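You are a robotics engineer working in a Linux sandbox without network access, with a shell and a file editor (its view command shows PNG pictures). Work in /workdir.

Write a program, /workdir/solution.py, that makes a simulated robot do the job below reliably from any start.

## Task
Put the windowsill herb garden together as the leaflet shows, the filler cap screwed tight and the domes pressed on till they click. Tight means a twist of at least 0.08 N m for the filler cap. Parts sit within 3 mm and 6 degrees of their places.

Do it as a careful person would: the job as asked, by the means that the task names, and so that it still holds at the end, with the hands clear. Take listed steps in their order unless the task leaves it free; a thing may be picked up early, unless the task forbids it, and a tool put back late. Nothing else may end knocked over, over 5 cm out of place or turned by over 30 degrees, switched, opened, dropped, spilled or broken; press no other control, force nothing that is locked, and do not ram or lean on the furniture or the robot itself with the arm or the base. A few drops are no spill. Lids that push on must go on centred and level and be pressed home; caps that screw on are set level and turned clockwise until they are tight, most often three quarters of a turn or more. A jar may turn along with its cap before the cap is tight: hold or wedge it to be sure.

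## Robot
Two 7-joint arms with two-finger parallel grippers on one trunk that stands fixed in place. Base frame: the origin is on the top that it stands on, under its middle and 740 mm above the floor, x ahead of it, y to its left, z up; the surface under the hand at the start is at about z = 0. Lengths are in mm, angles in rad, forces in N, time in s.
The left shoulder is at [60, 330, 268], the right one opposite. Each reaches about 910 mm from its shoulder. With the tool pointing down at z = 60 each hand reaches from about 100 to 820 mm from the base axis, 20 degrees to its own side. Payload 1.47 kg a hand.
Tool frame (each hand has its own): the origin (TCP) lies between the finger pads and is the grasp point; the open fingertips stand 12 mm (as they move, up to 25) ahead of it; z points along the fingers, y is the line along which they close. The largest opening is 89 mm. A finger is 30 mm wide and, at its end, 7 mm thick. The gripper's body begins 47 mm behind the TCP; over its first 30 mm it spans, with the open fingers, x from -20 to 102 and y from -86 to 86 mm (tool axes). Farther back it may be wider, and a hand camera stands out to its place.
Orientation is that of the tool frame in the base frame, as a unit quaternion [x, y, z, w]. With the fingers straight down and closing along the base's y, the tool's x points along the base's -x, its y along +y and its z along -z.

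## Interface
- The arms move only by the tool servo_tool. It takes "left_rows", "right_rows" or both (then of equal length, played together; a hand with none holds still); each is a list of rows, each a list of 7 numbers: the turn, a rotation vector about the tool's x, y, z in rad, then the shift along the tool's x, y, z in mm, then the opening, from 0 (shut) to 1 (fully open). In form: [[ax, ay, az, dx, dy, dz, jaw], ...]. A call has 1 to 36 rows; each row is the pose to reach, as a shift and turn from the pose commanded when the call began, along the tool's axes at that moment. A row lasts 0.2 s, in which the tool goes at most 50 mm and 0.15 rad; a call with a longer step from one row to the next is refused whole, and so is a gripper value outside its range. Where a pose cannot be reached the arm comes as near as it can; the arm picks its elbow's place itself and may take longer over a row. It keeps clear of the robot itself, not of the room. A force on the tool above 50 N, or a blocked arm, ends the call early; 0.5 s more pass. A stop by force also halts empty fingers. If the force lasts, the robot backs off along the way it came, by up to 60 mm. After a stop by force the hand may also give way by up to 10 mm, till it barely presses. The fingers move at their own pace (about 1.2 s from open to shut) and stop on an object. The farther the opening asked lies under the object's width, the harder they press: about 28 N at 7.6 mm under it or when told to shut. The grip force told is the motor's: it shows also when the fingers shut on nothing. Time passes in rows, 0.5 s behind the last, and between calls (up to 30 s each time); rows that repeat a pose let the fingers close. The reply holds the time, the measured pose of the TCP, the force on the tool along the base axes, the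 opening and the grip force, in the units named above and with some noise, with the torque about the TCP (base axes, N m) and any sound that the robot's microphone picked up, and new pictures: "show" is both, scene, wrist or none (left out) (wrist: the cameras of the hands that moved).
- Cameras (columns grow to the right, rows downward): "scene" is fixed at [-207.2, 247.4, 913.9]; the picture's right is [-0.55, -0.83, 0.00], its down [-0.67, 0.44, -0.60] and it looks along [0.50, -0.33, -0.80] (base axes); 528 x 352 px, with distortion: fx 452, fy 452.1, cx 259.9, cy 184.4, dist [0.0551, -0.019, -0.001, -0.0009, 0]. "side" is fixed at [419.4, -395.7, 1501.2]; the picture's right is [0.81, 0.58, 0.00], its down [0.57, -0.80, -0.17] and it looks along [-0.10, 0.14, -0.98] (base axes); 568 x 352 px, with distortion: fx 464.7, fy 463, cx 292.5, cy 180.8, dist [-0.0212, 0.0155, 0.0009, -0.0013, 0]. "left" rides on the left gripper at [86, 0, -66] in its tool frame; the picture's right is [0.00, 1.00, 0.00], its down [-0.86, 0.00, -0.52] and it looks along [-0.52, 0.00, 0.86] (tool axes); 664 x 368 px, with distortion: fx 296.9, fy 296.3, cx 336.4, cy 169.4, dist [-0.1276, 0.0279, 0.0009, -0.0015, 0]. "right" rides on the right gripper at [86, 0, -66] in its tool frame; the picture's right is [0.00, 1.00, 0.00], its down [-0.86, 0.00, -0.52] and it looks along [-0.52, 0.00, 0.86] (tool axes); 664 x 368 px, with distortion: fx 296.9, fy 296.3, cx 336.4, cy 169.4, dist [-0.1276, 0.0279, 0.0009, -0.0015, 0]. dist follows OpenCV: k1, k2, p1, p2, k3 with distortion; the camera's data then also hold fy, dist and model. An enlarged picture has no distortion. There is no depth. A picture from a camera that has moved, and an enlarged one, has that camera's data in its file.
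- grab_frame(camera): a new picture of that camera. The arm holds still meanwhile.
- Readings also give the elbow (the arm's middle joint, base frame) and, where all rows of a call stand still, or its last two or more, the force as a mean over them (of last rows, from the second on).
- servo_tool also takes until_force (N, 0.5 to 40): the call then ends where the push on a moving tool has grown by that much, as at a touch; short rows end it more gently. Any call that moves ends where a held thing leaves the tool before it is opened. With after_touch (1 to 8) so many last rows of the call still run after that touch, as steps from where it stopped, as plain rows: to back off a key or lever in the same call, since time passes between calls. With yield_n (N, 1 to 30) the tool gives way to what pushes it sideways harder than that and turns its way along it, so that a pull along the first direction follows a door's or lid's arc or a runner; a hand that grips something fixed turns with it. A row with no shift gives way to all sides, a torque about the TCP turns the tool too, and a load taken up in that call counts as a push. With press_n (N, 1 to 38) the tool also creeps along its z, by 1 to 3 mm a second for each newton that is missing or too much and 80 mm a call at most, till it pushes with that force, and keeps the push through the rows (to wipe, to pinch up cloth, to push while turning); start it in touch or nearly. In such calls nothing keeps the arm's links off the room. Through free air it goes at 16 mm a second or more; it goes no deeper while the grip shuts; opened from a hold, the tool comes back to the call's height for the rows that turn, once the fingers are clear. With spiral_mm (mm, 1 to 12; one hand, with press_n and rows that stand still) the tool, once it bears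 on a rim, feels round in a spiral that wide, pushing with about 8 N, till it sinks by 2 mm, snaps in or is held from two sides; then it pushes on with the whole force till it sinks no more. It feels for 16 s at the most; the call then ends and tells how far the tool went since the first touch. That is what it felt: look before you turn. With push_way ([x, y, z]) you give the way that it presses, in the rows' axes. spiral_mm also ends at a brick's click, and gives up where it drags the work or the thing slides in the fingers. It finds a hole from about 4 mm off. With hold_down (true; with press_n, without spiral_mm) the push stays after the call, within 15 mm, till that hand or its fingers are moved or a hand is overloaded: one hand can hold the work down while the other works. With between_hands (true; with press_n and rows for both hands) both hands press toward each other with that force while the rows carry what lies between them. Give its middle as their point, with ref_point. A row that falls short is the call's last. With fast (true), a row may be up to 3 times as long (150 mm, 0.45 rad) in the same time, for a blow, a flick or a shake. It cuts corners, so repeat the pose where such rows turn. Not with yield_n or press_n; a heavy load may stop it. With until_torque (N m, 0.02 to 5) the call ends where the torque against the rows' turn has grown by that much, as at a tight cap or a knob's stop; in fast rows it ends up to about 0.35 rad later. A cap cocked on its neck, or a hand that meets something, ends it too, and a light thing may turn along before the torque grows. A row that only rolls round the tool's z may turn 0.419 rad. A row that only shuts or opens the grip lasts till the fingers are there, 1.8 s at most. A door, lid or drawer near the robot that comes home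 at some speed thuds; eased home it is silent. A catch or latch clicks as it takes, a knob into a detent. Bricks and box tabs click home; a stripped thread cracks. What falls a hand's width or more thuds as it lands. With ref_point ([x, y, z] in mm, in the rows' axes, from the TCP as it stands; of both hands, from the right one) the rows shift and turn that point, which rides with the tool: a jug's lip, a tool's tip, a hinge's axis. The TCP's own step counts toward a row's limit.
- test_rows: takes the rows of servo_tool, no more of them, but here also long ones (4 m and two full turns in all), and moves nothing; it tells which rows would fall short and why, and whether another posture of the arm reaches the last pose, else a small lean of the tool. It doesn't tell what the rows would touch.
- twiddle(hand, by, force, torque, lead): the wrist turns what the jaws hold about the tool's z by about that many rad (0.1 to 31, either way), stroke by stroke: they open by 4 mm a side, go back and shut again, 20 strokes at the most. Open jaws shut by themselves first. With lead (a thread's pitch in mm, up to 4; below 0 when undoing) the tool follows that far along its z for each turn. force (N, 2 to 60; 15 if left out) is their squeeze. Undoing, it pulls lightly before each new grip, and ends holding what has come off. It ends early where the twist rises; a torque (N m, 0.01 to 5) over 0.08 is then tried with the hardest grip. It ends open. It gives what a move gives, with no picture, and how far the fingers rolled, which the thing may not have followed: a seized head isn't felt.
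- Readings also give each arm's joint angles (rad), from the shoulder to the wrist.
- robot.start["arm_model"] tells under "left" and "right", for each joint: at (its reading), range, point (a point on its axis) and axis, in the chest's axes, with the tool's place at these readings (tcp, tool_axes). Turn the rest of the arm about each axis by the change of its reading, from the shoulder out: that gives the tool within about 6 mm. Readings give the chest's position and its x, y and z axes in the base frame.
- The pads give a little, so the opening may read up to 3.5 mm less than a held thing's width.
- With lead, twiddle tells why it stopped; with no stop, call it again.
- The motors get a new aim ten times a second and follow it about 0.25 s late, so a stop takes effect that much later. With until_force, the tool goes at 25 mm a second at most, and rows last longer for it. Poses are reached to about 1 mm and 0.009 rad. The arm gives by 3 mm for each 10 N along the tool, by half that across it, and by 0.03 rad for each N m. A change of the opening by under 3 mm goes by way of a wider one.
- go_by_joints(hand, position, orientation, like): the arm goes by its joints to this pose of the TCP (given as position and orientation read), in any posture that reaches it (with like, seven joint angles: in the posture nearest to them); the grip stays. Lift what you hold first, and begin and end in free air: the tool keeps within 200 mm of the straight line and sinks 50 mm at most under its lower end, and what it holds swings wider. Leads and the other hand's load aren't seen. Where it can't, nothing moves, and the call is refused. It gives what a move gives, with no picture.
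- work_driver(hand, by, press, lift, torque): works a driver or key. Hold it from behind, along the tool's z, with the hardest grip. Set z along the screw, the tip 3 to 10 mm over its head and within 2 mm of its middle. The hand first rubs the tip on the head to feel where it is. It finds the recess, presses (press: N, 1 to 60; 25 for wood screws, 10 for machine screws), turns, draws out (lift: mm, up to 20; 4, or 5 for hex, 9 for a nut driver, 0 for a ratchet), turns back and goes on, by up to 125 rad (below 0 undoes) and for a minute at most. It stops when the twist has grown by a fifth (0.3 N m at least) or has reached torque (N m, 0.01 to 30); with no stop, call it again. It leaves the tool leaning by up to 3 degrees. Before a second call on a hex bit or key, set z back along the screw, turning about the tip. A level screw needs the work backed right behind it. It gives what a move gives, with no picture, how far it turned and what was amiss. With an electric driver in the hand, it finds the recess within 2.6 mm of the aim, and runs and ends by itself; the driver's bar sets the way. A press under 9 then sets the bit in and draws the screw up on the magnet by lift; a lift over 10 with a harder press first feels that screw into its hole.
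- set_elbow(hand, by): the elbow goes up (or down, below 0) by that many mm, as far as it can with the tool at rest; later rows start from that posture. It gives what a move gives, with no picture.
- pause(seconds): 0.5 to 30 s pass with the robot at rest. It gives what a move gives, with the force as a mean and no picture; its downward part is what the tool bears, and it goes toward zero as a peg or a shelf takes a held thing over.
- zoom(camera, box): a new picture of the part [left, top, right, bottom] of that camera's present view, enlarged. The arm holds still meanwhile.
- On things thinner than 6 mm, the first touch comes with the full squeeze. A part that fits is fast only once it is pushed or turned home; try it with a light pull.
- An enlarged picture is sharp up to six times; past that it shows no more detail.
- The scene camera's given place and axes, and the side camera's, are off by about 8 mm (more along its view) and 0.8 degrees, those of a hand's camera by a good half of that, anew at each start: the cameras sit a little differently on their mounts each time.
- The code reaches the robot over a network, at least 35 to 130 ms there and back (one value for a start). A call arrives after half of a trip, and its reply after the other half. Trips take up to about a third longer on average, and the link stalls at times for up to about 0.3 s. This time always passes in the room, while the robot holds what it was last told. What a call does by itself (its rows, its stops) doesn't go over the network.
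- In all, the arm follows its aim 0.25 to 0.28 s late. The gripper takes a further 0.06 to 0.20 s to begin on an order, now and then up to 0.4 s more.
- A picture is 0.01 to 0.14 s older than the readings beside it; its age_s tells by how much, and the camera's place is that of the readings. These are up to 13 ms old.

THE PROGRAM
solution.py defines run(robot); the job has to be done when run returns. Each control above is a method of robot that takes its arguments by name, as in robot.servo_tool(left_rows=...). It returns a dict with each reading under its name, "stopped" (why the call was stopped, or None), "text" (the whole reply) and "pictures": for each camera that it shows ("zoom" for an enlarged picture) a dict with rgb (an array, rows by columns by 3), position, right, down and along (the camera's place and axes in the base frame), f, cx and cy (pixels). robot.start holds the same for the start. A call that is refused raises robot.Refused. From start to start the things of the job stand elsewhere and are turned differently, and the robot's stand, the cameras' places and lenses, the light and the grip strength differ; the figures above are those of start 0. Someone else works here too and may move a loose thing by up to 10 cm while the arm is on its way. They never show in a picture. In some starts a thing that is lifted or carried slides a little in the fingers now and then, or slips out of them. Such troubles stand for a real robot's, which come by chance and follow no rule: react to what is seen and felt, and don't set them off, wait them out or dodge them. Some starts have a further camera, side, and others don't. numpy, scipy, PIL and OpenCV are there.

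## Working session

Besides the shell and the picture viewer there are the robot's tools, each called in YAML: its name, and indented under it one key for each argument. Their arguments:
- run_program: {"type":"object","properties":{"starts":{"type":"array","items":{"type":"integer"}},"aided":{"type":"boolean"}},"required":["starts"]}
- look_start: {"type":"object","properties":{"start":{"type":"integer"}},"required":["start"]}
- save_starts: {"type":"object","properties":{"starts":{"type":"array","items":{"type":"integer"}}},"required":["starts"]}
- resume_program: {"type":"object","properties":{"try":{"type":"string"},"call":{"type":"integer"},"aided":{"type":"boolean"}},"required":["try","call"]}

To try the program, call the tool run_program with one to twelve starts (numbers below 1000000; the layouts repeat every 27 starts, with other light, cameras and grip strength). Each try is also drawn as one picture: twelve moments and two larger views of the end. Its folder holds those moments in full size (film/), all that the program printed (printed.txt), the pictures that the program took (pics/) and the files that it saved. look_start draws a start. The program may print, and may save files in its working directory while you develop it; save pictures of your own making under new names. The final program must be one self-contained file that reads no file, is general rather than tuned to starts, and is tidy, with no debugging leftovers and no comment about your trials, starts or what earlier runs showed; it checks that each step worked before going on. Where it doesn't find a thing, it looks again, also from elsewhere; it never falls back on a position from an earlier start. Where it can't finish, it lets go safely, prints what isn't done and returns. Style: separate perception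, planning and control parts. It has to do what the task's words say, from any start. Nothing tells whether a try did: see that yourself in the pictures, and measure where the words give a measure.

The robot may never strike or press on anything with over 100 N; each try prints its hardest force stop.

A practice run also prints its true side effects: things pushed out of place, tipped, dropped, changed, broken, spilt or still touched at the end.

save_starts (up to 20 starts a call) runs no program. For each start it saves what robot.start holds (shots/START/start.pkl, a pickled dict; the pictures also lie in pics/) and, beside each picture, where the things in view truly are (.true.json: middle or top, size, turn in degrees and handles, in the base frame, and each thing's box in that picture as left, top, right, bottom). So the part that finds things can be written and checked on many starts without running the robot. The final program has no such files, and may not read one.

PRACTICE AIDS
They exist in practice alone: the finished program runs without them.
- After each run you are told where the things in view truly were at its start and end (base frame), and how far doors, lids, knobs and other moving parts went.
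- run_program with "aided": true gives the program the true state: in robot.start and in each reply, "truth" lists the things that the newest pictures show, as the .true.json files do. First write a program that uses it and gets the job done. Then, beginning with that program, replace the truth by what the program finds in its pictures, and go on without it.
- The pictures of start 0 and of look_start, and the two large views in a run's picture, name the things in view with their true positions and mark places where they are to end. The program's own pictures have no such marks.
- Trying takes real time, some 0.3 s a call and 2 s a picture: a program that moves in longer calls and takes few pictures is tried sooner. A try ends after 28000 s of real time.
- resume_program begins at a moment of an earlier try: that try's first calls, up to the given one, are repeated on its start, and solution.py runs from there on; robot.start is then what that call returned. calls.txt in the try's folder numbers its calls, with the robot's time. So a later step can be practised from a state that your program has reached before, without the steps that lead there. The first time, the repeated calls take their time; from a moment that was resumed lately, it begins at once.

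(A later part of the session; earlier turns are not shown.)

```bash
cd /workdir; cat src/b_kit.py; cat src/g_control.py
```

```text
# ======================================================================================
# The kit
# ======================================================================================

@dataclass(frozen=True)
class Solid:
    """An upright block or drum in its thing's frame, whose origin is at the thing's foot."""
    x: float
    y: float
    half_x: float
    half_y: float
    low: float
    high: float
    round: bool
    taper: float = 0.0      # by how much a drum's radius is less at its lower end

    def radius(self, z):
        return self.half_x - self.taper * np.clip((self.high - z) / max(self.high - self.low, 1e-6), 0, 1)

    def halves(self, z):
        return np.array([self.radius(z), self.radius(z) + self.half_y - self.half_x, 0])

    def rim(self, z):
        """Points round the solid at a height, and the level normals there."""
        if self.round:
            angles = np.linspace(0, 2 * np.pi, int(20 + 1.2 * self.half_x), endpoint=False)
            normals = rot_z(angles)[:, :, 0]
            return self.radius(z) * normals + [self.x, self.y, z], normals
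        half, points, normals = self.halves(z), [], []
        for normal in np.array([[1, 0, 0], [0, 1, 0], [-1, 0, 0], [0, -1, 0]]):
            side = half * np.abs(normal[[1, 0, 2]])
            count = int(side.max() / 4) + 4
            points.append(half * normal + np.outer((np.arange(count) + 1) / (count + 1) * 2 - 1, side))
            normals.append(np.tile(normal, (count, 1)))
        return np.vstack(points) + [self.x, self.y, z], np.vstack(normals).astype(float)

    def distance(self, points):
        """From points (..., 3) to the solid; below 0 inside it."""
        dx, dy, z = points[..., 0] - self.x, points[..., 1] - self.y, points[..., 2]
        if self.round:
            beside = np.hypot(dx, dy) - self.radius(z)
        else:
            dx, dy = np.abs(dx) - self.half_x, np.abs(dy) - self.half_y
            beside = np.hypot(np.maximum(dx, 0), np.maximum(dy, 0)) + np.minimum(np.maximum(dx, dy), 0)
        above = np.maximum(z - self.high, self.low - z)
        return np.hypot(np.maximum(beside, 0), np.maximum(above, 0)) + np.minimum(np.maximum(beside, above), 0)

    def crossed(self, starts, ends):
        """Which of the lines from starts (n, 3) to ends (n, 3) go through the solid."""
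        starts, ways = starts - [self.x, self.y, 0], ends - starts + 1e-9
        half = np.maximum(self.halves(self.low), self.halves(self.high))
        a, b = ([0, 0, self.low] - half - starts) / ways, ([0, 0, self.high] + half - starts) / ways
        enter, leave = np.maximum(np.minimum(a, b).max(1), 0), np.minimum(np.maximum(a, b).min(1), 1)
        hit = enter < leave
        if self.round and hit.any():
            nearest = -(starts * ways)[:, :2].sum(1) / (ways[:, :2] ** 2).sum(1)
            points = starts + np.array([enter, np.clip(nearest, enter, leave), leave])[..., None] * ways
            hit &= (np.hypot(points[..., 0], points[..., 1]) < self.radius(points[..., 2])).any(0)
        return hit


def block(length, width, low, high, x=0.0, y=0.0):
    return Solid(x, y, length / 2, width / 2, low, high, False)


def drum(radius, low, high, x=0.0, taper=0.0):
    return Solid(x, 0.0, radius, radius, low, high, True, taper)


@dataclass(frozen=True)
class Grip:
    """Where the TCP goes in the part's frame, the part's width there and the sides the camera may take."""
    point: tuple
    width: float
    opening: float
    headings: tuple = (0.0,)


@dataclass(frozen=True, eq=False)
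class Kind:
    name: str
    solids: tuple
    grip: Grip = None
    turns: int = 1      # in how many turns about its upright axis it looks alike; 0 for any
    clear: bool = False     # it hides nothing
    falls: tuple = ()   # the tilts at which it may come to rest after a fall

    @property
    def height(self):
        return max(solid.high for solid in self.solids)

    @cached_property
    def rims(self):
        return np.vstack([np.zeros(3)] + [solid.rim(z)[0] for solid in self.solids for z in (solid.low, solid.high)])

    def resting(self, tilt):
        """Its pose on a level face at this tilt, with its middle over the origin."""
        turn = rot_y(tilt)
        return make_pose((-self.height / 2 * np.sin(tilt), 0, -(self.rims @ turn[2]).min()), turn)


@dataclass(eq=False)
class Thing:
    kind: Kind
    pose: np.ndarray
    step: object = None     # the leaflet's step that it fulfils, once it is put in
    lost: bool = False      # it isn't where the pose says
    refuted: list = field(default_factory=list)     # where its middle was thought to be and wasn't

    @property
    def fallen(self):
        return tilt_of(self.pose) > 0.6

    @property
    def on_its_side(self):
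        return abs(self.pose[2, 2]) < 0.8

    @property
    def middle(self):
        return apply(self.pose, (0, 0, self.kind.height / 2))

    @property
    def levels(self):
        """The heights of its lowest and its highest point."""
        heights = apply(self.pose, self.kind.rims)[:, 2]
        return heights.min(), heights.max()

    def spun(self, yaw):
        """Its pose after a turn about the upright through its middle."""
        return make_pose(self.middle, rot_z(yaw)) @ make_pose(-self.middle) @ self.pose

    def distance(self, points):
        local = apply(inverse(self.pose), points)
        return np.min([solid.distance(local) for solid in self.kind.solids], 0)

    def crossed(self, starts, ends):
        to_local = inverse(self.pose)
        starts, ends = apply(to_local, starts), apply(to_local, ends)
        return np.any([solid.crossed(starts, ends) for solid in self.kind.solids], 0)


POT_HOLES = (16.0, -46.0, -108.0)
GAUGE_HOLE, NECK, SOCKET = 62.0, 115.0, 64.0
HOLDER_HOLE, HOLDER_FLOOR = 35.0, 5.0
ACROSS = (np.pi / 2, -np.pi / 2)

TANK = Kind("tank", (block(300, 100, 0, 60), block(32, 28, 0, 60, y=SOCKET)))
HOLDER = Kind("holder", (block(130, 60, 0, 33),), turns=2)
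DECK = Kind("deck", (block(291, 91, 0, 8), drum(15, 8, 20, x=NECK)),
            Grip((-15, 0, 25.5), 19.6, 55, ACROSS))
CAP = Kind("filler cap", (drum(19.4, 0.2, 15.5),), Grip((0, 0, 27.5), 38.6, 58), turns=0,
           falls=(np.pi / 2, np.pi))
GAUGE = Kind("water gauge", (drum(6.1, 3.5, 46), drum(9, 46, 77.6), drum(5.8, 77.6, 80.4, taper=-3.2)),
             Grip((0, 0, 84), 17.8, 38), turns=0, falls=(1.56,))
BASKET = Kind("basket", (drum(20.5, 0, 34, taper=3.3), drum(25.8, 34, 44), drum(21, 44, 49)),
              Grip((0, 0, 57.5), 50.8, 68), turns=0, falls=(1.33, np.pi))
PLUG = Kind("plug", (drum(17.1, 0, 52.3, taper=3.8), drum(8, 58, 66)), Grip((0, 0, 69), 33.6, 52), turns=0,
            falls=(1.5,))
DOME = Kind("dome", (drum(25.8, 0, 4.1), drum(23.5, 4.1, 25, taper=-1.3), drum(14.5, 25, 37, taper=-9)),
            Grip((0, 0, 30), 50.0, 68), turns=0, clear=True, falls=(np.pi / 2, 1.99, np.pi))
POST = Kind("lamp post", (block(14, 14, 2, 168), block(11.4, 11.4, 168, 170)),
            Grip((0, 0, 157), 14.1, 36), turns=4, falls=(np.pi / 2,))
BAR = Kind("lamp bar", (block(259, 35.3, 3.4, 12.4), block(24.4, 36, 1.1, 11.1, y=34),
                        block(24, 24, 0, 26, y=SOCKET)), Grip((0, SOCKET, 29), 24.2, 46, ACROSS))

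IN_HOLDER = (GAUGE, POST)
KIT = {TANK: 1, HOLDER: 1, DECK: 1, CAP: 1, GAUGE: 1, BASKET: 3, PLUG: 3, DOME: 3, POST: 1, BAR: 1}


def holder_holes(holder):
    return [holder.pose @ flat_pose(x, 0, HOLDER_FLOOR) for x in (HOLDER_HOLE, -HOLDER_HOLE)]


@dataclass(frozen=True, eq=False)
class Step:
    """A part, its pose on the part of an earlier step, and how far above that it first meets the others."""
    kind: Kind
    base: object
    seat: np.ndarray
    depth: float
    sag: float = 0.0    # by how much it tips over the place where it is held, once it is let go


def leaflet_steps():
    tank = Step(TANK, None, np.eye(4), 0)
    deck = Step(DECK, tank, flat_pose(0, 0, 52), 8)
    baskets = [Step(BASKET, deck, flat_pose(x, 0, -26), 34) for x in POT_HOLES]
    post = Step(POST, tank, flat_pose(0, SOCKET, 25), 35)
    return [tank, deck, Step(CAP, deck, flat_pose(NECK, 0, 8), 12),
            Step(GAUGE, deck, flat_pose(GAUGE_HOLE, 0, -38), 46), *baskets,
            *(Step(PLUG, basket, flat_pose(0, 0, 3), 46) for basket in baskets),
            *(Step(DOME, basket, flat_pose(0, 0, 44), 6) for basket in baskets),
            post, Step(BAR, post, flat_pose(0, -SOCKET, 148), 22, 0.052)]


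STEPS = leaflet_steps()


# ======================================================================================
# Control: one hand
# ======================================================================================

MOST_ROWS = 36
CAP_PITCH, CAP_TORQUE = 3.0, 0.15


class Hand:
    """Moves one arm and keeps its latest readings."""

    def __init__(self, robot, name, room, camera):
        self.robot, self.name, self.room, self.camera = robot, name, room, camera
        self.opening = OPEN_HAND
        self.load = None    # the part in the fingers
        self.in_tool = None     # its pose in the tool's frame
        self.perch = None   # while the hand is down among the things: the height that it came from
        self.sounds = []
        self.read(robot.start)

    def read(self, reply):
        name = self.name
        self.pose = make_pose(reply[name + "_position"], Rotation.from_quat(reply[name + "_orientation"]).as_matrix())
        self.gap, self.stopped = reply[name + "_finger_gap"], reply.get("stopped")
        self.room.joints[name] = np.array(reply[name + "_joint angles"])
        if reply.get("heard"):
            self.sounds.append(str(reply["heard"]))
        if self.load:
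            self.load.pose = self.pose @ self.in_tool
            self.check_hold()
        return reply

    def check_hold(self):
        thing = self.load
        if abs(self.gap - thing.kind.grip.width) > 6 or "left the tool" in (self.stopped or ""):
            self.load, thing.lost = None, True
            thing.pose = raised(thing.pose, -thing.levels[0])
            raise Setback(f"the {thing.kind.name} isn't in the fingers")

    def call(self, control, **arguments):
        try:
            return self.read(getattr(self.robot, control)(**arguments))
        except self.robot.Refused as refusal:
            raise Setback(f"the {self.name} arm refuses: {refusal}") from refusal

    @property
    def joints(self):
        return self.room.joints[self.name]

    def balls(self):
        if self.load is None:
            return hand_balls(self.opening)
        return np.vstack([hand_balls(self.load.kind.grip.width), carried_balls(self.load.kind, self.in_tool)])

    def look(self):
        data = self.robot.grab_frame(camera=self.name)["pictures"][self.name]
        return Picture(self.camera, data, self.pose[:3, 3], self.gap)

    # Straight moves

    def play(self, twists, **options):
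        rows = [[*map(float, twist), self.opening / OPEN_HAND] for twist in twists]
        self.call("servo_tool", **{self.name + "_rows": rows}, show="none", **options)

    def move(self, goal, step=40.0, **options):
        """Goes straight to a pose. The rows count from the measured pose, so a repeat corrects the rest."""
        twist = twist_of(inverse(self.pose) @ goal)
        count = int(max(np.linalg.norm(twist[3:]) / step, np.linalg.norm(twist[:3]) / 0.14)) + 1
        count = min(count, MOST_ROWS - 1)
        self.play([twist * min(row / count, 1) for row in range(1, count + 2)], **options)

    def _objection(self, poses):
        """What the robot says against going to these poses, one after the other, in straight moves."""
        rows = [[*map(float, twist_of(inverse(self.pose) @ pose)), self.opening / OPEN_HAND] for pose in poses]
        reply = self.robot.test_rows(**{self.name + "_rows": rows}) if rows else {}
        return reply.get(self.name + " hand would fall short", "")

    def within_reach(self, poses):
        """How many of these poses it would go to."""
        first_short = re.search(r"\d+", self._objection(poses))
        return int(first_short.group()) - 1 if first_short else len(poses)

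    def may_take_up(self, stance):
        """Close to a column, asks the robot whether it can reach a stance at all, and bars the stance if not."""
        if min(distance(stance.pose, make_pose(shoulder)) for shoulder in SHOULDER.values()) < 260 and any(
                "no clear posture" in self._objection([pose]) for pose in (stance.pose, forward(self.name, stance.hover))):
            self.room.barred[self.name].append(stance.pose)
            return False
        return True

    def error(self, goal):
        """How far the hand is from a pose, in mm at 100 mm from the TCP."""
        twist = twist_of(inverse(self.pose) @ goal)
        return max(np.linalg.norm(twist[3:]), 100 * np.linalg.norm(twist[:3]))

    def settle(self, goal, within=1.0, **options):
        for _ in range(4):
            if self.error(goal) > within:
                self.move(goal, **options)
                if self.stopped:
                    break

    def press(self, force, rows, **options):
        self.play([np.zeros(6)] * rows, press_n=force, push_way=(-self.pose[2, :3]).tolist(), **options)

    def come_down(self, goal):
        self.perch = self.perch or self.pose[2, 3]
        self.move(goal)

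    def rise(self):
        """Goes straight up to where it came down from, slowly at first."""
        if self.perch:
            top = raised(self.pose, max(self.perch - self.pose[2, 3], 0))
            self.move(raised(self.pose, min(top[2, 3] - self.pose[2, 3], 35)), step=12)
            self.move(top)
            self.perch = None

    # The grip

    def set_opening(self, opening):
        if abs(opening - self.opening) > 0.5:
            self.opening = opening
            self.play([np.zeros(6)])

    def grasp(self, thing):
        self.set_opening(SHUT_HAND)
        self.load, self.in_tool = thing, inverse(self.pose) @ thing.pose
        self.in_tool[1, 3] -= apply(self.in_tool, thing.kind.grip.point)[1]    # the fingers centre it
        self.check_hold()

    def let_go(self):
        grip = self.load.kind.grip
        opening = grip.opening if self.load.kind is DECK else grip.width + RELEASE
        self.load = None
        self.set_opening(opening)

    def twiddle(self, by):
        """Turns the cap between the fingers along its thread; gives how far they rolled."""
        reply = self.call("twiddle", hand=self.name, by=float(by), force=20, torque=CAP_TORQUE,
                          lead=float(np.copysign(CAP_PITCH, by)))
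        self.opening = self.gap
        return np.copysign(reply["fingers rolled"], by)

    # Ways by the joints

    def _by_joints(self, posture):
        pose = forward(self.name, posture)
        try:
            self.read(self.robot.go_by_joints(
                hand=self.name, position=pose[:3, 3].tolist(), like=posture.tolist(),
                orientation=Rotation.from_matrix(pose[:3, :3]).as_quat().tolist()))
        except self.robot.Refused:
            return False
        if self.stopped:
            raise Setback(f"the {self.name} arm was stopped on its way")
        return True

    def _leg(self, posture):
        """Goes by the joints as far as the robot will, and a short rest of the way in a straight line."""
        line = joint_line(self.joints, posture, 0.15)
        reached = len(line) - 1
        while reached > 0 and not self._by_joints(line[reached]):
            reached -= 1
        if reached == len(line) - 1:
            return True
        goal = forward(self.name, posture)
        way = track(self.name, self.joints, goal)
        if (way is not None and np.abs(way[-1] - posture).max() < 0.4
                and self.room.gap(self.name, way, self.balls(), [self.load]).min() > 5):
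            self.move(goal)
            if self.error(goal) < 8:
                return True
        self.room.refused[self.name].append(line[reached + 1])
        return False

    def travel(self, goal):
        """Goes to a posture by a free way. Where the robot won't take a way or strays from it, it plans anew."""
        for seed in range(4):
            legs = short_legs(self.name, self.joints, route(self.room, self.name, goal, self.balls(), self.load, seed))
            for posture in legs:
                before = self.joints
                if not self._leg(posture):
                    self._leg(before)
                    break
                if posture is legs[-1]:
                    return True
                if np.abs(self.joints - posture).max() > 0.3:
                    self.room.refused[self.name].append(posture)
                    break
        self.room.refused[self.name].append(goal)
        return False

    def take_up(self, stance):
        """Goes to where a stance's way down begins, and makes sure that the robot would go down from there."""
        if not self.travel(stance.hover):
            return False
        if self.within_reach([stance.pose]):
            return True
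        self.room.refused[self.name].append(stance.hover)
        return False
```

```bash
cd /workdir; cat src/a_head.py src/c_camera.py; cat tmp/dev.py
```

```text
"""Puts the windowsill herb garden together with two arms and their hand cameras.

The file has five parts: geometry, the kit, perception, planning and control.
Lengths are in mm and angles in rad; a pose is a 4 x 4 matrix in the base frame.
"""
import copy
import re
from collections import namedtuple
from dataclasses import dataclass, field
from functools import cached_property

import cv2
import numpy as np
from scipy import ndimage
from scipy.spatial import ConvexHull
from scipy.spatial.transform import Rotation

HANDS = ("left", "right")


def other_hand(hand):
    return HANDS[1 - HANDS.index(hand)]


class Setback(Exception):
    """A step didn't work; the part in question is looked for and tried again."""


# ======================================================================================
# Geometry
# ======================================================================================

def wrap(angle):
    return (angle + np.pi) % (2 * np.pi) - np.pi


def unit(v):
    return v / np.maximum(np.linalg.norm(v, axis=-1, keepdims=True), 1e-9)


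def _axis_turn(angle, i, j):
    angle = np.asarray(angle, float)
    m = np.broadcast_to(np.eye(3), angle.shape + (3, 3)).copy()
    m[..., i, i] = m[..., j, j] = np.cos(angle)
    m[..., j, i] = np.sin(angle)
    m[..., i, j] = -np.sin(angle)
    return m


def rot_y(angle):
    return _axis_turn(angle, 2, 0)


def rot_z(angle):
    return _axis_turn(angle, 0, 1)


def make_pose(point=(0, 0, 0), turn=np.eye(3)):
    pose = np.zeros(np.shape(turn)[:-2] + (4, 4))
    pose[..., :3, :3], pose[..., :3, 3], pose[..., 3, 3] = turn, point, 1
    return pose


def flat_pose(x, y, z=0.0, yaw=0.0):
    return make_pose((x, y, z), rot_z(yaw))


def twist_pose(twist):
    """The pose for a rotation vector followed by a shift, six numbers in all."""
    return make_pose(twist[3:], Rotation.from_rotvec(twist[:3]).as_matrix())


def twist_of(pose):
    return np.r_[Rotation.from_matrix(pose[:3, :3]).as_rotvec(), pose[:3, 3]]


def tool_pose(point, heading, lean=0.0):
    """Fingers down, the camera on the side `heading`, the fingers leaning toward that side."""
    return make_pose(point, rot_z(heading) @ np.diag([1.0, -1.0, -1.0]) @ rot_y(lean))


def inverse(pose):
    return np.linalg.inv(pose)


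def apply(pose, points):
    return np.asarray(points, float) @ pose[:3, :3].T + pose[:3, 3]


def raised(pose, height):
    return make_pose((0, 0, height)) @ pose


def yaw_of(pose):
    return float(np.arctan2(pose[1, 0], pose[0, 0]))


def tilt_of(pose):
    return float(np.arccos(np.clip(pose[2, 2], -1, 1)))


def distance(a, b):
    """The level distance between two poses."""
    return float(np.linalg.norm(a[:2, 3] - b[:2, 3]))


# ======================================================================================
# Perception: pictures and the edges that things show in them
# ======================================================================================

CAMERA_TILT = 0.5435
CAMERA_IN_TOOL = make_pose((86.5, 0, -67.1), rot_y(-CAMERA_TILT) @ rot_z(np.pi / 2))

# A tone weighs red, green and blue, each taken relative to the table's. It is high on the material it names.
GREEN, BLUE, RED = (-2.5, 3.3, -0.8), (-0.8, 0.0, 0.8), (1.5, -1.5, 0.0)
PALE, DARK, BROWN, WARM = (-0.9, 0.0, 1.8), (-0.6, -0.6, 0.0), (2.0, -4.0, 0.0), (3.0, -1.0, -1.2)
MIRROR = (0.0, 0.0, 0.0)    # bare metal has no tone of its own: any change of colour may be its edge


@dataclass(eq=False)
class Camera:
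    """What is learnt about a hand's camera: how it really sits on its mount, and the table's colour in it."""
    error: np.ndarray = field(default_factory=lambda: np.eye(4))
    table: np.ndarray = None


def gripper(gap):
    """The fingers and their links, a little oversize, as a kind whose frame is the tool's."""
    tip, solids = fingertip(gap), []
    for side in (-1, 1):
        solids += [block(34, thick, tip - back, tip - front, y=side * (gap / 2 + inner + thick / 2))
                   for inner, thick, front, back in ((-1, 11, -2, 20), (-1, 18, 12, 55), (5, 40, 36, 100))]
    return Kind("gripper", tuple(solids))


class Picture:
    """A hand camera's picture, placed by the TCP's reading so that sight and motion agree."""

    def __init__(self, camera, data, tcp, gap):
        self.camera, self.rgb = camera, data["rgb"]
        turn = Rotation.from_matrix(np.c_[data["right"], data["down"], data["along"]]).as_matrix()
        self.tool = make_pose(tcp, turn @ CAMERA_IN_TOOL[:3, :3].T)
        self.focus, self.centre = np.array([data["f"], data["fy"]]), np.array([data["cx"], data["cy"]])
        self.bend = data["dist"]
        self.gripper = Thing(gripper(gap), self.tool)

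    @property
    def pose(self):
        return self.tool @ CAMERA_IN_TOOL @ self.camera.error

    @cached_property
    def colours(self):
        return cv2.GaussianBlur((self.rgb / self.camera.table).astype(np.float32), (0, 0), 0.7)

    @cached_property
    def light(self):
        return cv2.GaussianBlur(self.colours[..., 1], (0, 0), 4) + 0.15

    def project(self, points):
        """The pixels of points (..., 3) in the base frame; those behind the camera fall far outside."""
        local = apply(inverse(self.pose), points)
        x, y = (local[..., :2] / np.maximum(local[..., 2:], 1e-3)).clip(-9, 9).T
        (k1, k2, p1, p2, k3), r2 = self.bend, x * x + y * y
        scale = 1 + r2 * (k1 + r2 * (k2 + r2 * k3)) + 2 * (p1 * y + p2 * x)
        return np.array([x * scale + p2 * r2, y * scale + p1 * r2]).T * self.focus + self.centre

    @property
    def eye(self):
        return self.pose[:3, 3]

    def contains(self, pixels, margin=3):
        return ((pixels > margin) & (pixels < np.array(self.rgb.shape[1::-1]) - 1 - margin)).all(-1)


def sample(image, pixels):
    """An image's values at pixels (n, m, 2)."""
    return cv2.remap(image, pixels.astype(np.float32), None, cv2.INTER_LINEAR, borderMode=cv2.BORDER_REPLICATE)


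Curve = namedtuple("Curve", "points first second tones painted")
Curve.__doc__ = """Points on a thing where a tone falls off. At an edge of its body, first and second are the normals
of the faces that meet there; on a painted face, they are its normal and the way out of the paint."""


def _curve(points, first, second, tone, painted):
    return Curve(*(np.broadcast_to(v, points.shape) for v in (points, first, second, tone)),
                 np.full(len(points), painted))


def joined(curves):
    return Curve(*(np.concatenate(parts) for parts in zip(*curves)))


def paint(solid, tone, inside=True, end=1):
    """The border of a solid's top (with end = -1, its bottom), where the tone lies inside it, or else outside."""
    points, normals = solid.rim(solid.high if end > 0 else solid.low)
    return _curve(points, [0.0, 0, end], normals if inside else -normals, tone, True)


def outline(solid, tone, ends=(-1, 1)):
    """The edges of a solid that may be its silhouette; ends tells which of its rims count."""
    slant, curves = [0, 0, -solid.taper / (solid.high - solid.low)], []
    for end in ends:
        points, normals = solid.rim(solid.high if end > 0 else solid.low)
        curves.append(_curve(points, [0.0, 0, end], unit(normals + slant), tone, False))
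    for z in np.linspace(solid.low, solid.high, int((solid.high - solid.low) / 5) + 2)[1:-1]:
        if solid.round:
            points, normals = solid.rim(z)
            sides = [unit(normals @ rot_z(way * np.pi / len(points)) + slant) for way in (-1, 1)]
        else:
            corners = np.array([[1, 1, 0], [1, -1, 0], [-1, 1, 0], [-1, -1, 0]], float)
            points = corners * solid.halves(z) + [solid.x, solid.y, z]
            sides = [corners * [1, 0, 0], corners * [0, 1, 0]]
        curves.append(_curve(points, *sides, tone, False))
    return joined(curves)


def bore(solid, tone):
    """The rims of a hole that has a solid's shape."""
    rims = [solid.rim(solid.low), solid.rim(solid.high)]
    return joined([_curve(points, [0.0, 0, end], -normals, tone, False) for end, (points, normals) in zip((-1, 1), rims)])


def body(kind, tone):
    return joined([outline(solid, tone) for solid in kind.solids])


def finger_pad(side):
    """The far edge and the tip of an open finger's pad."""
    y, along = side * 44.6, np.linspace(0, 1, 16)[:, None]
    edges = (([-14.9, y, 7], [0, 0, -28], [-1.0, 0, 0]), ([-11, y, 10.7], [22, 0, 0], [0, 0, 1.0]))
    return joined([_curve(start + along * way, [0.0, -side, 0], out, DARK, True) for start, way, out in edges])


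FINGERS = Kind("open fingers", ())
LOOKS = {kind: joined(curves) for kind, curves in {
    FINGERS: [finger_pad(-1), finger_pad(1)],
    TANK: [body(TANK, PALE), paint(block(14.7, 14.7, 0, 60, y=SOCKET), DARK)],
    HOLDER: [body(HOLDER, BROWN)],
    DECK: [paint(DECK.solids[0], GREEN), paint(drum(6.2, 0, 8, x=GAUGE_HOLE), GREEN, False)]
    + [paint(drum(21, 0, 8, x=x), GREEN, False) for x in POT_HOLES],
    CAP: [body(CAP, BLUE)],
    GAUGE: [outline(drum(6.1, 0, 3.5, taper=2.9), PALE, [-1]), outline(GAUGE.solids[0], PALE, [-1]),
            outline(drum(9, 46, 73), PALE, [-1]), outline(drum(9, 73, 77.6), RED, [1]),
            outline(GAUGE.solids[2], RED, [1])],
    BASKET: [body(BASKET, DARK)],
    PLUG: [outline(PLUG.solids[0], DARK)],
    DOME: [paint(DOME.solids[0], PALE), paint(drum(22.4, 0, 4.1), PALE, False)],
    POST: [outline(POST.solids[0], MIRROR), paint(POST.solids[1], MIRROR)],
    BAR: [body(BAR, PALE), paint(block(240, 7.7, 0, 14.2), GREEN)]}.items()}
SEATED_LOOKS = {**LOOKS, PLUG: outline(PLUG.solids[0], WARM, [1])}    # against its basket, a plug isn't dark
FALLEN_LOOKS = {**LOOKS, CAP: joined([LOOKS[CAP], paint(drum(15.3, 0.2, 15), DARK, end=-1)]), DOME: joined([
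    outline(DOME.solids[2], GREEN, [1]), outline(DOME.solids[1], GREEN, []), outline(DOME.solids[0], PALE),
    bore(drum(22.4, 0, 4.1), PALE)])}


class Edges:
    """The points of a thing's edges that a picture should show, given what may hide them."""

    def __init__(self, picture, thing, hiding=()):
        self.picture, self.thing = picture, thing
        look = (SEATED_LOOKS if thing.step else FALLEN_LOOKS if thing.fallen else LOOKS)[thing.kind]
        turn, eye = thing.pose[:3, :3], picture.eye
        points, first, second = apply(thing.pose, look.points), look.first @ turn.T, look.second @ turn.T
        sight = unit(points - eye)
        facing = (first * sight).sum(1)
        keep = np.flatnonzero(np.where(look.painted, facing < -0.2, facing * (second * sight).sum(1) < 0)
                              & picture.contains(picture.project(points)))
        points, first, second, sight, painted = (v[keep] for v in (points, first, second, sight, look.painted))
        along = unit(np.cross(first, second))
        out = unit(np.cross(along, sight))
        out *= np.sign((out * (second + first * ~painted[:, None])).sum(1))[:, None]
        beside = points + np.where(painted[:, None], 0.8 * first, 0.006 * out * np.linalg.norm(
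            points - eye, axis=1, keepdims=True))
        hidden = ~painted & (not thing.kind.clear) & thing.crossed(beside, beside + 300 * sight)
        for other in hiding:
            if len(keep) and not other.kind.clear:
                hidden |= other.crossed(beside if other is thing else points - 2 * sight, eye[None])
        self.index = keep[~hidden]
        self.local, self.tones = look.points[self.index], look.tones[self.index]
        self.along, self.out = along[~hidden], out[~hidden]
        self.update()

    def __len__(self):
        return len(self.local)

    def update(self):
        """Projects the points anew: their pixels, how these move with the points, and the outward normals."""
        self.points = apply(self.thing.pose, self.local)
        pixels = self.picture.project(self.points[:, None] + np.vstack([np.zeros(3), 0.1 * np.eye(3)]))
        self.pixels, self.rates = pixels[:, 0], (pixels[:, 1:] - pixels[:, :1]) / 0.1
        normals = unit(np.einsum("ni,nij->nj", self.along, self.rates))[:, ::-1] * [1, -1]
        self.normals = normals * np.sign(np.einsum("ni,nij,nj->n", self.out, self.rates, normals))[:, None]

    def strength(self, pixels):
        """How sharply each point's tone falls off outward at pixels (n, m, 2); about 1 at a clear edge."""
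        inner, outer = (sample(self.picture.colours, pixels + way * self.normals[:, None]) for way in (-0.75, 0.75))
        fall = np.where(self.tones.any(1)[:, None], np.einsum("nmc,nc->nm", inner - outer, self.tones),
                        np.linalg.norm(inner - outer, axis=-1))
        return 2 * fall / sample(self.picture.light, self.pixels[:, None])

    def measure(self, reach):
        """How many pixels outward of each point its edge lies, and whether there is one within reach."""
        steps = np.arange(-reach - 0.5, reach + 0.6, 0.5)
        profile = self.strength(self.pixels[:, None] + steps[:, None] * self.normals[:, None])
        before, here, after = profile[:, :-2], profile[:, 1:-1], profile[:, 2:]
        worth = np.where((here >= before) & (here > after) & (here > 0.15), here, 0)
        best = np.argmax(np.sqrt(worth) * np.exp(-0.5 * (steps[1:-1] / reach) ** 2), axis=1)
        before, here, after, worth = (v[np.arange(len(best)), best] for v in (before, here, after, worth))
        return steps[best + 1] + 0.25 * (after - before) / np.maximum(2 * here - before - after, 1e-6), worth > 0

    def twist_rates(self, frame):
        """How the pixels (n, 6, 2) move when the thing turns about and shifts along a frame's axes."""
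        axes = frame[:3, :3].T
        moves = np.concatenate([np.cross(axes, self.points[:, None] - frame[:3, 3]),
                                np.broadcast_to(axes, (len(self), 3, 3))], 1)
        return moves @ self.rates


class Unknown:
    """Things that move as one, or a camera on its mount, and how far off they may be in each of six ways."""

    def __init__(self, spread, things=(), frame=None, camera=None):
        self.spread, self.things, self.camera = np.maximum(spread, 1e-6), things, camera
        self.frame = things[0].pose if things and frame is None else frame
        self.twist = np.zeros(6)

    def shift(self, twist):
        self.twist += twist
        if self.camera:
            self.camera.error = self.camera.error @ twist_pose(twist)
        else:
            motion = self.frame @ twist_pose(twist) @ inverse(self.frame)
            for thing in self.things:
                thing.pose = motion @ thing.pose
            self.frame = motion @ self.frame

    def edges(self, pictures, others):
        if self.camera:
            return [Edges(picture, Thing(FINGERS, picture.tool)) for picture in pictures
                    if picture.camera is self.camera]
        return edges_of(self.things, pictures, others)

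    def rates(self, edges):
        if edges.picture.camera is self.camera:
            return -edges.twist_rates(edges.picture.pose)
        return edges.twist_rates(self.frame) if edges.thing in self.things else None


def edges_of(things, pictures, others):
    found = (Edges(picture, thing, {picture.gripper, thing, *others}) for picture in pictures for thing in things)
    return [edges for edges in found if len(edges) > 3]


def search(unknown, pictures, others, twists):
    """Moves an unknown by that one of the twists (m, 6) which puts most of its edges on edges of the pictures."""
    score = -0.5 * ((twists / unknown.spread) ** 2).sum(1)
    for edges in unknown.edges(pictures, others):
        pixels = edges.pixels[:, None] + twists @ unknown.rates(edges)
        score = score + (edges.strength(pixels).clip(0, 0.7) * edges.picture.contains(pixels)).sum(0)
    unknown.shift(twists[np.argmax(score)])


def adjust(unknowns, pictures, others, reaches=(4, 3, 2, 1.5)):
    """Fits the unknowns to the pictures' edges by robust least squares."""
    spread = np.concatenate([unknown.spread for unknown in unknowns])
    for turn, reach in enumerate(reaches):
        if turn % 2 == 0:
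            seen = [edges for unknown in unknowns for edges in unknown.edges(pictures, others)]
        rates, offsets = [np.zeros((0, len(spread)))], [np.zeros(0)]
        for edges in seen:
            edges.update()
            offset, found = edges.measure(reach)
            rate = [np.zeros((len(edges), 6)) if part is None else np.einsum("nij,nj->ni", part, edges.normals)
                    for part in (unknown.rates(edges) for unknown in unknowns)]
            rates.append(np.hstack(rate)[found] * spread)
            offsets.append(offset[found])
        rates, offsets = np.vstack(rates), np.concatenate(offsets)
        gone, step = np.concatenate([unknown.twist for unknown in unknowns]) / spread, np.zeros(len(spread))
        for width in np.geomspace(reach, reach / 4, 4):
            weighted = rates.T / (1 + ((offsets - rates @ step) / width) ** 2)
            step = np.linalg.solve(weighted @ rates + np.eye(len(spread)), weighted @ offsets - gone)
        for unknown, twist in zip(unknowns, (step * spread).reshape(-1, 6)):
            unknown.shift(twist)


def support(things, pictures, others, all_round=False):
    """The share of the things' edge points that the pictures bear out, and how many points there are.
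    With all_round, each direction weighs about the same, so that one straight edge can't pass for a thing."""
    hits, weights = [np.zeros(0)], [np.zeros(0)]
    for edges in edges_of(things, pictures, others):
        offset, found = edges.measure(2)
        hits.append(found & (np.abs(offset) < 1.2))
        alike = (np.abs(edges.normals @ edges.normals.T) > 0.95).sum(1)
        weights.append(1 / (alike + 3) if all_round else np.ones(len(edges)))
    hits, weights = np.concatenate(hits), np.concatenate(weights)
    return hits @ weights / max(weights.sum(), 1e-9), len(hits)
import sys,time,os,traceback;sys.path.insert(0,'/workdir/tools')
from rec import Rec,Watchdog
import truth as TR, types
S=types.SimpleNamespace(**globals())
np.set_printoptions(precision=1,suppress=True,linewidth=200)
_print=print
def print(*a):
    R.note('PRINT',*a);_print(*a,'[%d]'%R.n)
def versus(tag,thing,pics,others,limit=1.5):
    sh,n=support([thing],pics,others);k=thing.kind;ex=''
    c=[t for t in R.last.get('truth',[]) if TR.kinds(S).get(t['name'].split()[-1]) is k]
    mid=apply(thing.pose,{BAR:[0,29.3,13],TANK:[0,14,30],GAUGE:[0,0,40.5],CAP:[0,0,8],DOME:[0,0,18.5]}.get(k,[0,0,k.height/2]))
    if c:
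        t=min(c,key=lambda t:np.linalg.norm(t['centre']-mid));d=mid-t['centre']
        ex='err %s tilt %.1f/%s'%(d,np.degrees(tilt_of(thing.pose)),t['tilt'])+(' yaw %.1f'%np.degrees(wrap(k.turns*(yaw_of(thing.pose)-np.radians(t['yaw'])))/k.turns) if k.turns else '')
        if np.linalg.norm(d[:2])>limit or abs(d[2])>2.5: ex+=' BIG'
    R.note('   >',tag,k.name,'%.2f/%d'%(sh,n),ex)
def spy(name,after):
    fn=getattr(Eyes,name)
    def f(self,*a):
        before=[(t.kind.name,t.pose.copy(),t.step and STEPS.index(t.step),t.lost) for t in self.room.things]
        idx=[next((i for i,t in enumerate(self.room.things) if t is x),None) for x in a]
        R.before=before;R.state(name,before,idx,{h:(c.error,c.table) for h,c in self.cameras.items()})
        p0=a[0].pose.copy() if isinstance(a[0],Thing) else None
        try: return fn(self,*a)
        finally: after(self,p0,*a)
    setattr(Eyes,name,f)
spy('locate',lambda s,p0,t,p,r:versus('locate',t,[p],s.room.things))
def _held(s,p0,t,p):
    d=twist_of(inverse(p.tool)@t.pose@inverse(p0)@p.tool);versus('held d%s p%.1f'%(d[3:],np.degrees(d[1])),t,[p],s.room.things)
spy('held',_held)
spy('seat',lambda s,p0,st,p:versus('base g%.2f'%support(s.room.garden(),[p],s.room.things)[0],s.room.part_of(st.base),[p],s.room.things))
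spy('is_seated',lambda s,p0,t,ps:versus('seated %s'%twist_of(inverse(s.room.seat_of(t.step))@t.pose)[3:],t,ps,s.room.things))
spy('find_again',lambda s,p0,ps:[versus('again lost=%s'%t.lost,t,ps,s.room.things) for t,p in zip(s.room.things,R.before) if t.lost or p[3] or np.abs(t.pose-p[1]).max()>1e-6])
def _stock(s,p0,ps):
    import pickle;pickle.dump(s.room.heights,open('heights.pkl','wb'))
    R.note('   > stock',' '.join('%s %.2f'%(t.kind.name[-4:],support([t],ps,s.room.things)[0]) for t in s.room.things),[twist_of(c.error)*[57,57,57,1,1,1] for c in s.cameras.values()])
spy('take_stock',_stock)
def labelled(name):
    fn=getattr(Assembly,name)
    def f(self,*a):
        old=R.label;k=next((getattr(x,'thing',x).kind.name for x in a if hasattr(getattr(x,'thing',x),'kind')),'');R.label=name+' '+k;R.note('==',R.label)
        try: return fn(self,*a)
        finally: R.label=old
    setattr(Assembly,name,f)
for n in('survey','pick','put_in','set_down','search_for'): labelled(n)
def run(robot):
    global R,A
    R=Rec(robot);A=Assembly(R)
    try: A.run()
    except (Exception,Watchdog) as e: print('CRASH',traceback.format_exc()[-600:])
```

```bash
cd /workdir; ls runs/020_start42 | head -20; grep -n -E "PRINT|again|==|BIG|righting|locate|carry" runs/020_start42/trace.txt | tail -60 | cut -c1-220
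```

```text
calls.txt
film
film.png
heights.pkl
log.pkl
pics
printed.txt
solution.py
states.pkl
trace.txt
721:   > locate dome 0.91/96 err [-0.1 -0.1  0.5] tilt 180.0/180
733:== set_down 
747:== search_for dome
753:   > again lost=False dome 0.72/200 err [-1.1  0.4  0.5] tilt 180.0/180
754:== pick dome
759:   > locate dome 0.66/104 err [ 0.1 -0.3  0.5] tilt 180.0/180
762:   > locate dome 0.01/119 err [-38.9 -41.3   0.5] tilt 180.0/180 BIG
763:PRINT Setback: the dome isn't where it was.
766:== search_for dome
772:   > again lost=False dome 0.87/208 err [-0.1  1.1  0.5] tilt 180.0/180
773:== pick dome
778:   > locate dome 0.86/96 err [0.2 0.6 0.5] tilt 180.0/180
781:   > locate dome 0.74/104 err [0.1 0.7 0.5] tilt 180.0/180
795:== set_down 
807:== search_for dome
813:   > again lost=False dome 0.77/200 err [-0.4  1.5  0.5] tilt 180.0/180 BIG
814:== pick dome
819:   > locate dome 0.82/104 err [0.3 0.9 0.5] tilt 180.0/180
822:   > locate dome 0.61/117 err [0.3 0.3 0.5] tilt 180.0/180
834:== set_down 
848:== search_for dome
854:   > again lost=False dome 0.78/208 err [-0.2  0.6  0.5] tilt 180.0/180
855:== pick dome
860:   > locate dome 0.83/96 err [1.  0.5 0.5] tilt 180.0/180
863:   > locate dome 0.72/104 err [0.  0.2 0.5] tilt 180.0/180
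875:== set_down 
886:== search_for dome
892:   > again lost=False dome 0.67/200 err [-0.6  0.9  0.5] tilt 180.0/180
893:== pick dome
898:   > locate dome 0.83/104 err [0.3 0.7 0.5] tilt 180.0/180
901:   > locate dome 0.67/117 err [-0.2  0.6  0.5] tilt 180.0/180
914:== set_down 
926:== search_for dome
932:   > again lost=False dome 0.65/208 err [-0.1  0.2  0.5] tilt 180.0/180
933:== pick dome
938:   > locate dome 0.91/96 err [-0.1  0.3  0.5] tilt 180.0/180
941:   > locate dome 0.76/104 err [-0.1 -0.1  0.5] tilt 180.0/180
956:== set_down 
969:== search_for dome
975:   > again lost=False dome 0.69/200 err [0.1 0.3 0.5] tilt 180.0/180
976:== pick dome
981:   > locate dome 0.70/104 err [ 0.3 -0.2  0.5] tilt 180.0/180
984:   > locate dome 0.67/117 err [ 0.  -0.2  0.5] tilt 180.0/180
996:== set_down 
1010:== search_for dome
1016:   > again lost=False dome 0.77/208 err [-1.   0.9  0.5] tilt 180.0/180
1017:== pick dome
1022:   > locate dome 0.88/96 err [-0.1  0.3  0.5] tilt 180.0/180
1025:   > locate dome 0.79/104 err [-0.7  0.4  0.5] tilt 180.0/180
1037:== set_down 
1051:== search_for dome
1057:   > again lost=True dome 0.00/252 err [ 32.3 -18.2   8.5] tilt 88.6/180 BIG
1064:   > again lost=True dome 0.00/626 err [ 32.3 -18.2   8.5] tilt 88.6/180 BIG
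1094:   > again lost=False dome 0.67/533 err [-0.1  0.6  0.5] tilt 180.0/180
1095:== pick dome
1104:   > locate dome 0.80/104 err [ 0.3 -0.1  0.5] tilt 180.0/180
1107:   > locate dome 0.70/104 err [ 0.2 -0.   0.5] tilt 180.0/180
1120:== set_down 
1134:PRINT Giving up: the dome couldn't be put in.
1137:PRINT Not done: a dome isn't put in; a lamp post isn't put in; a lamp bar isn't put in.
```

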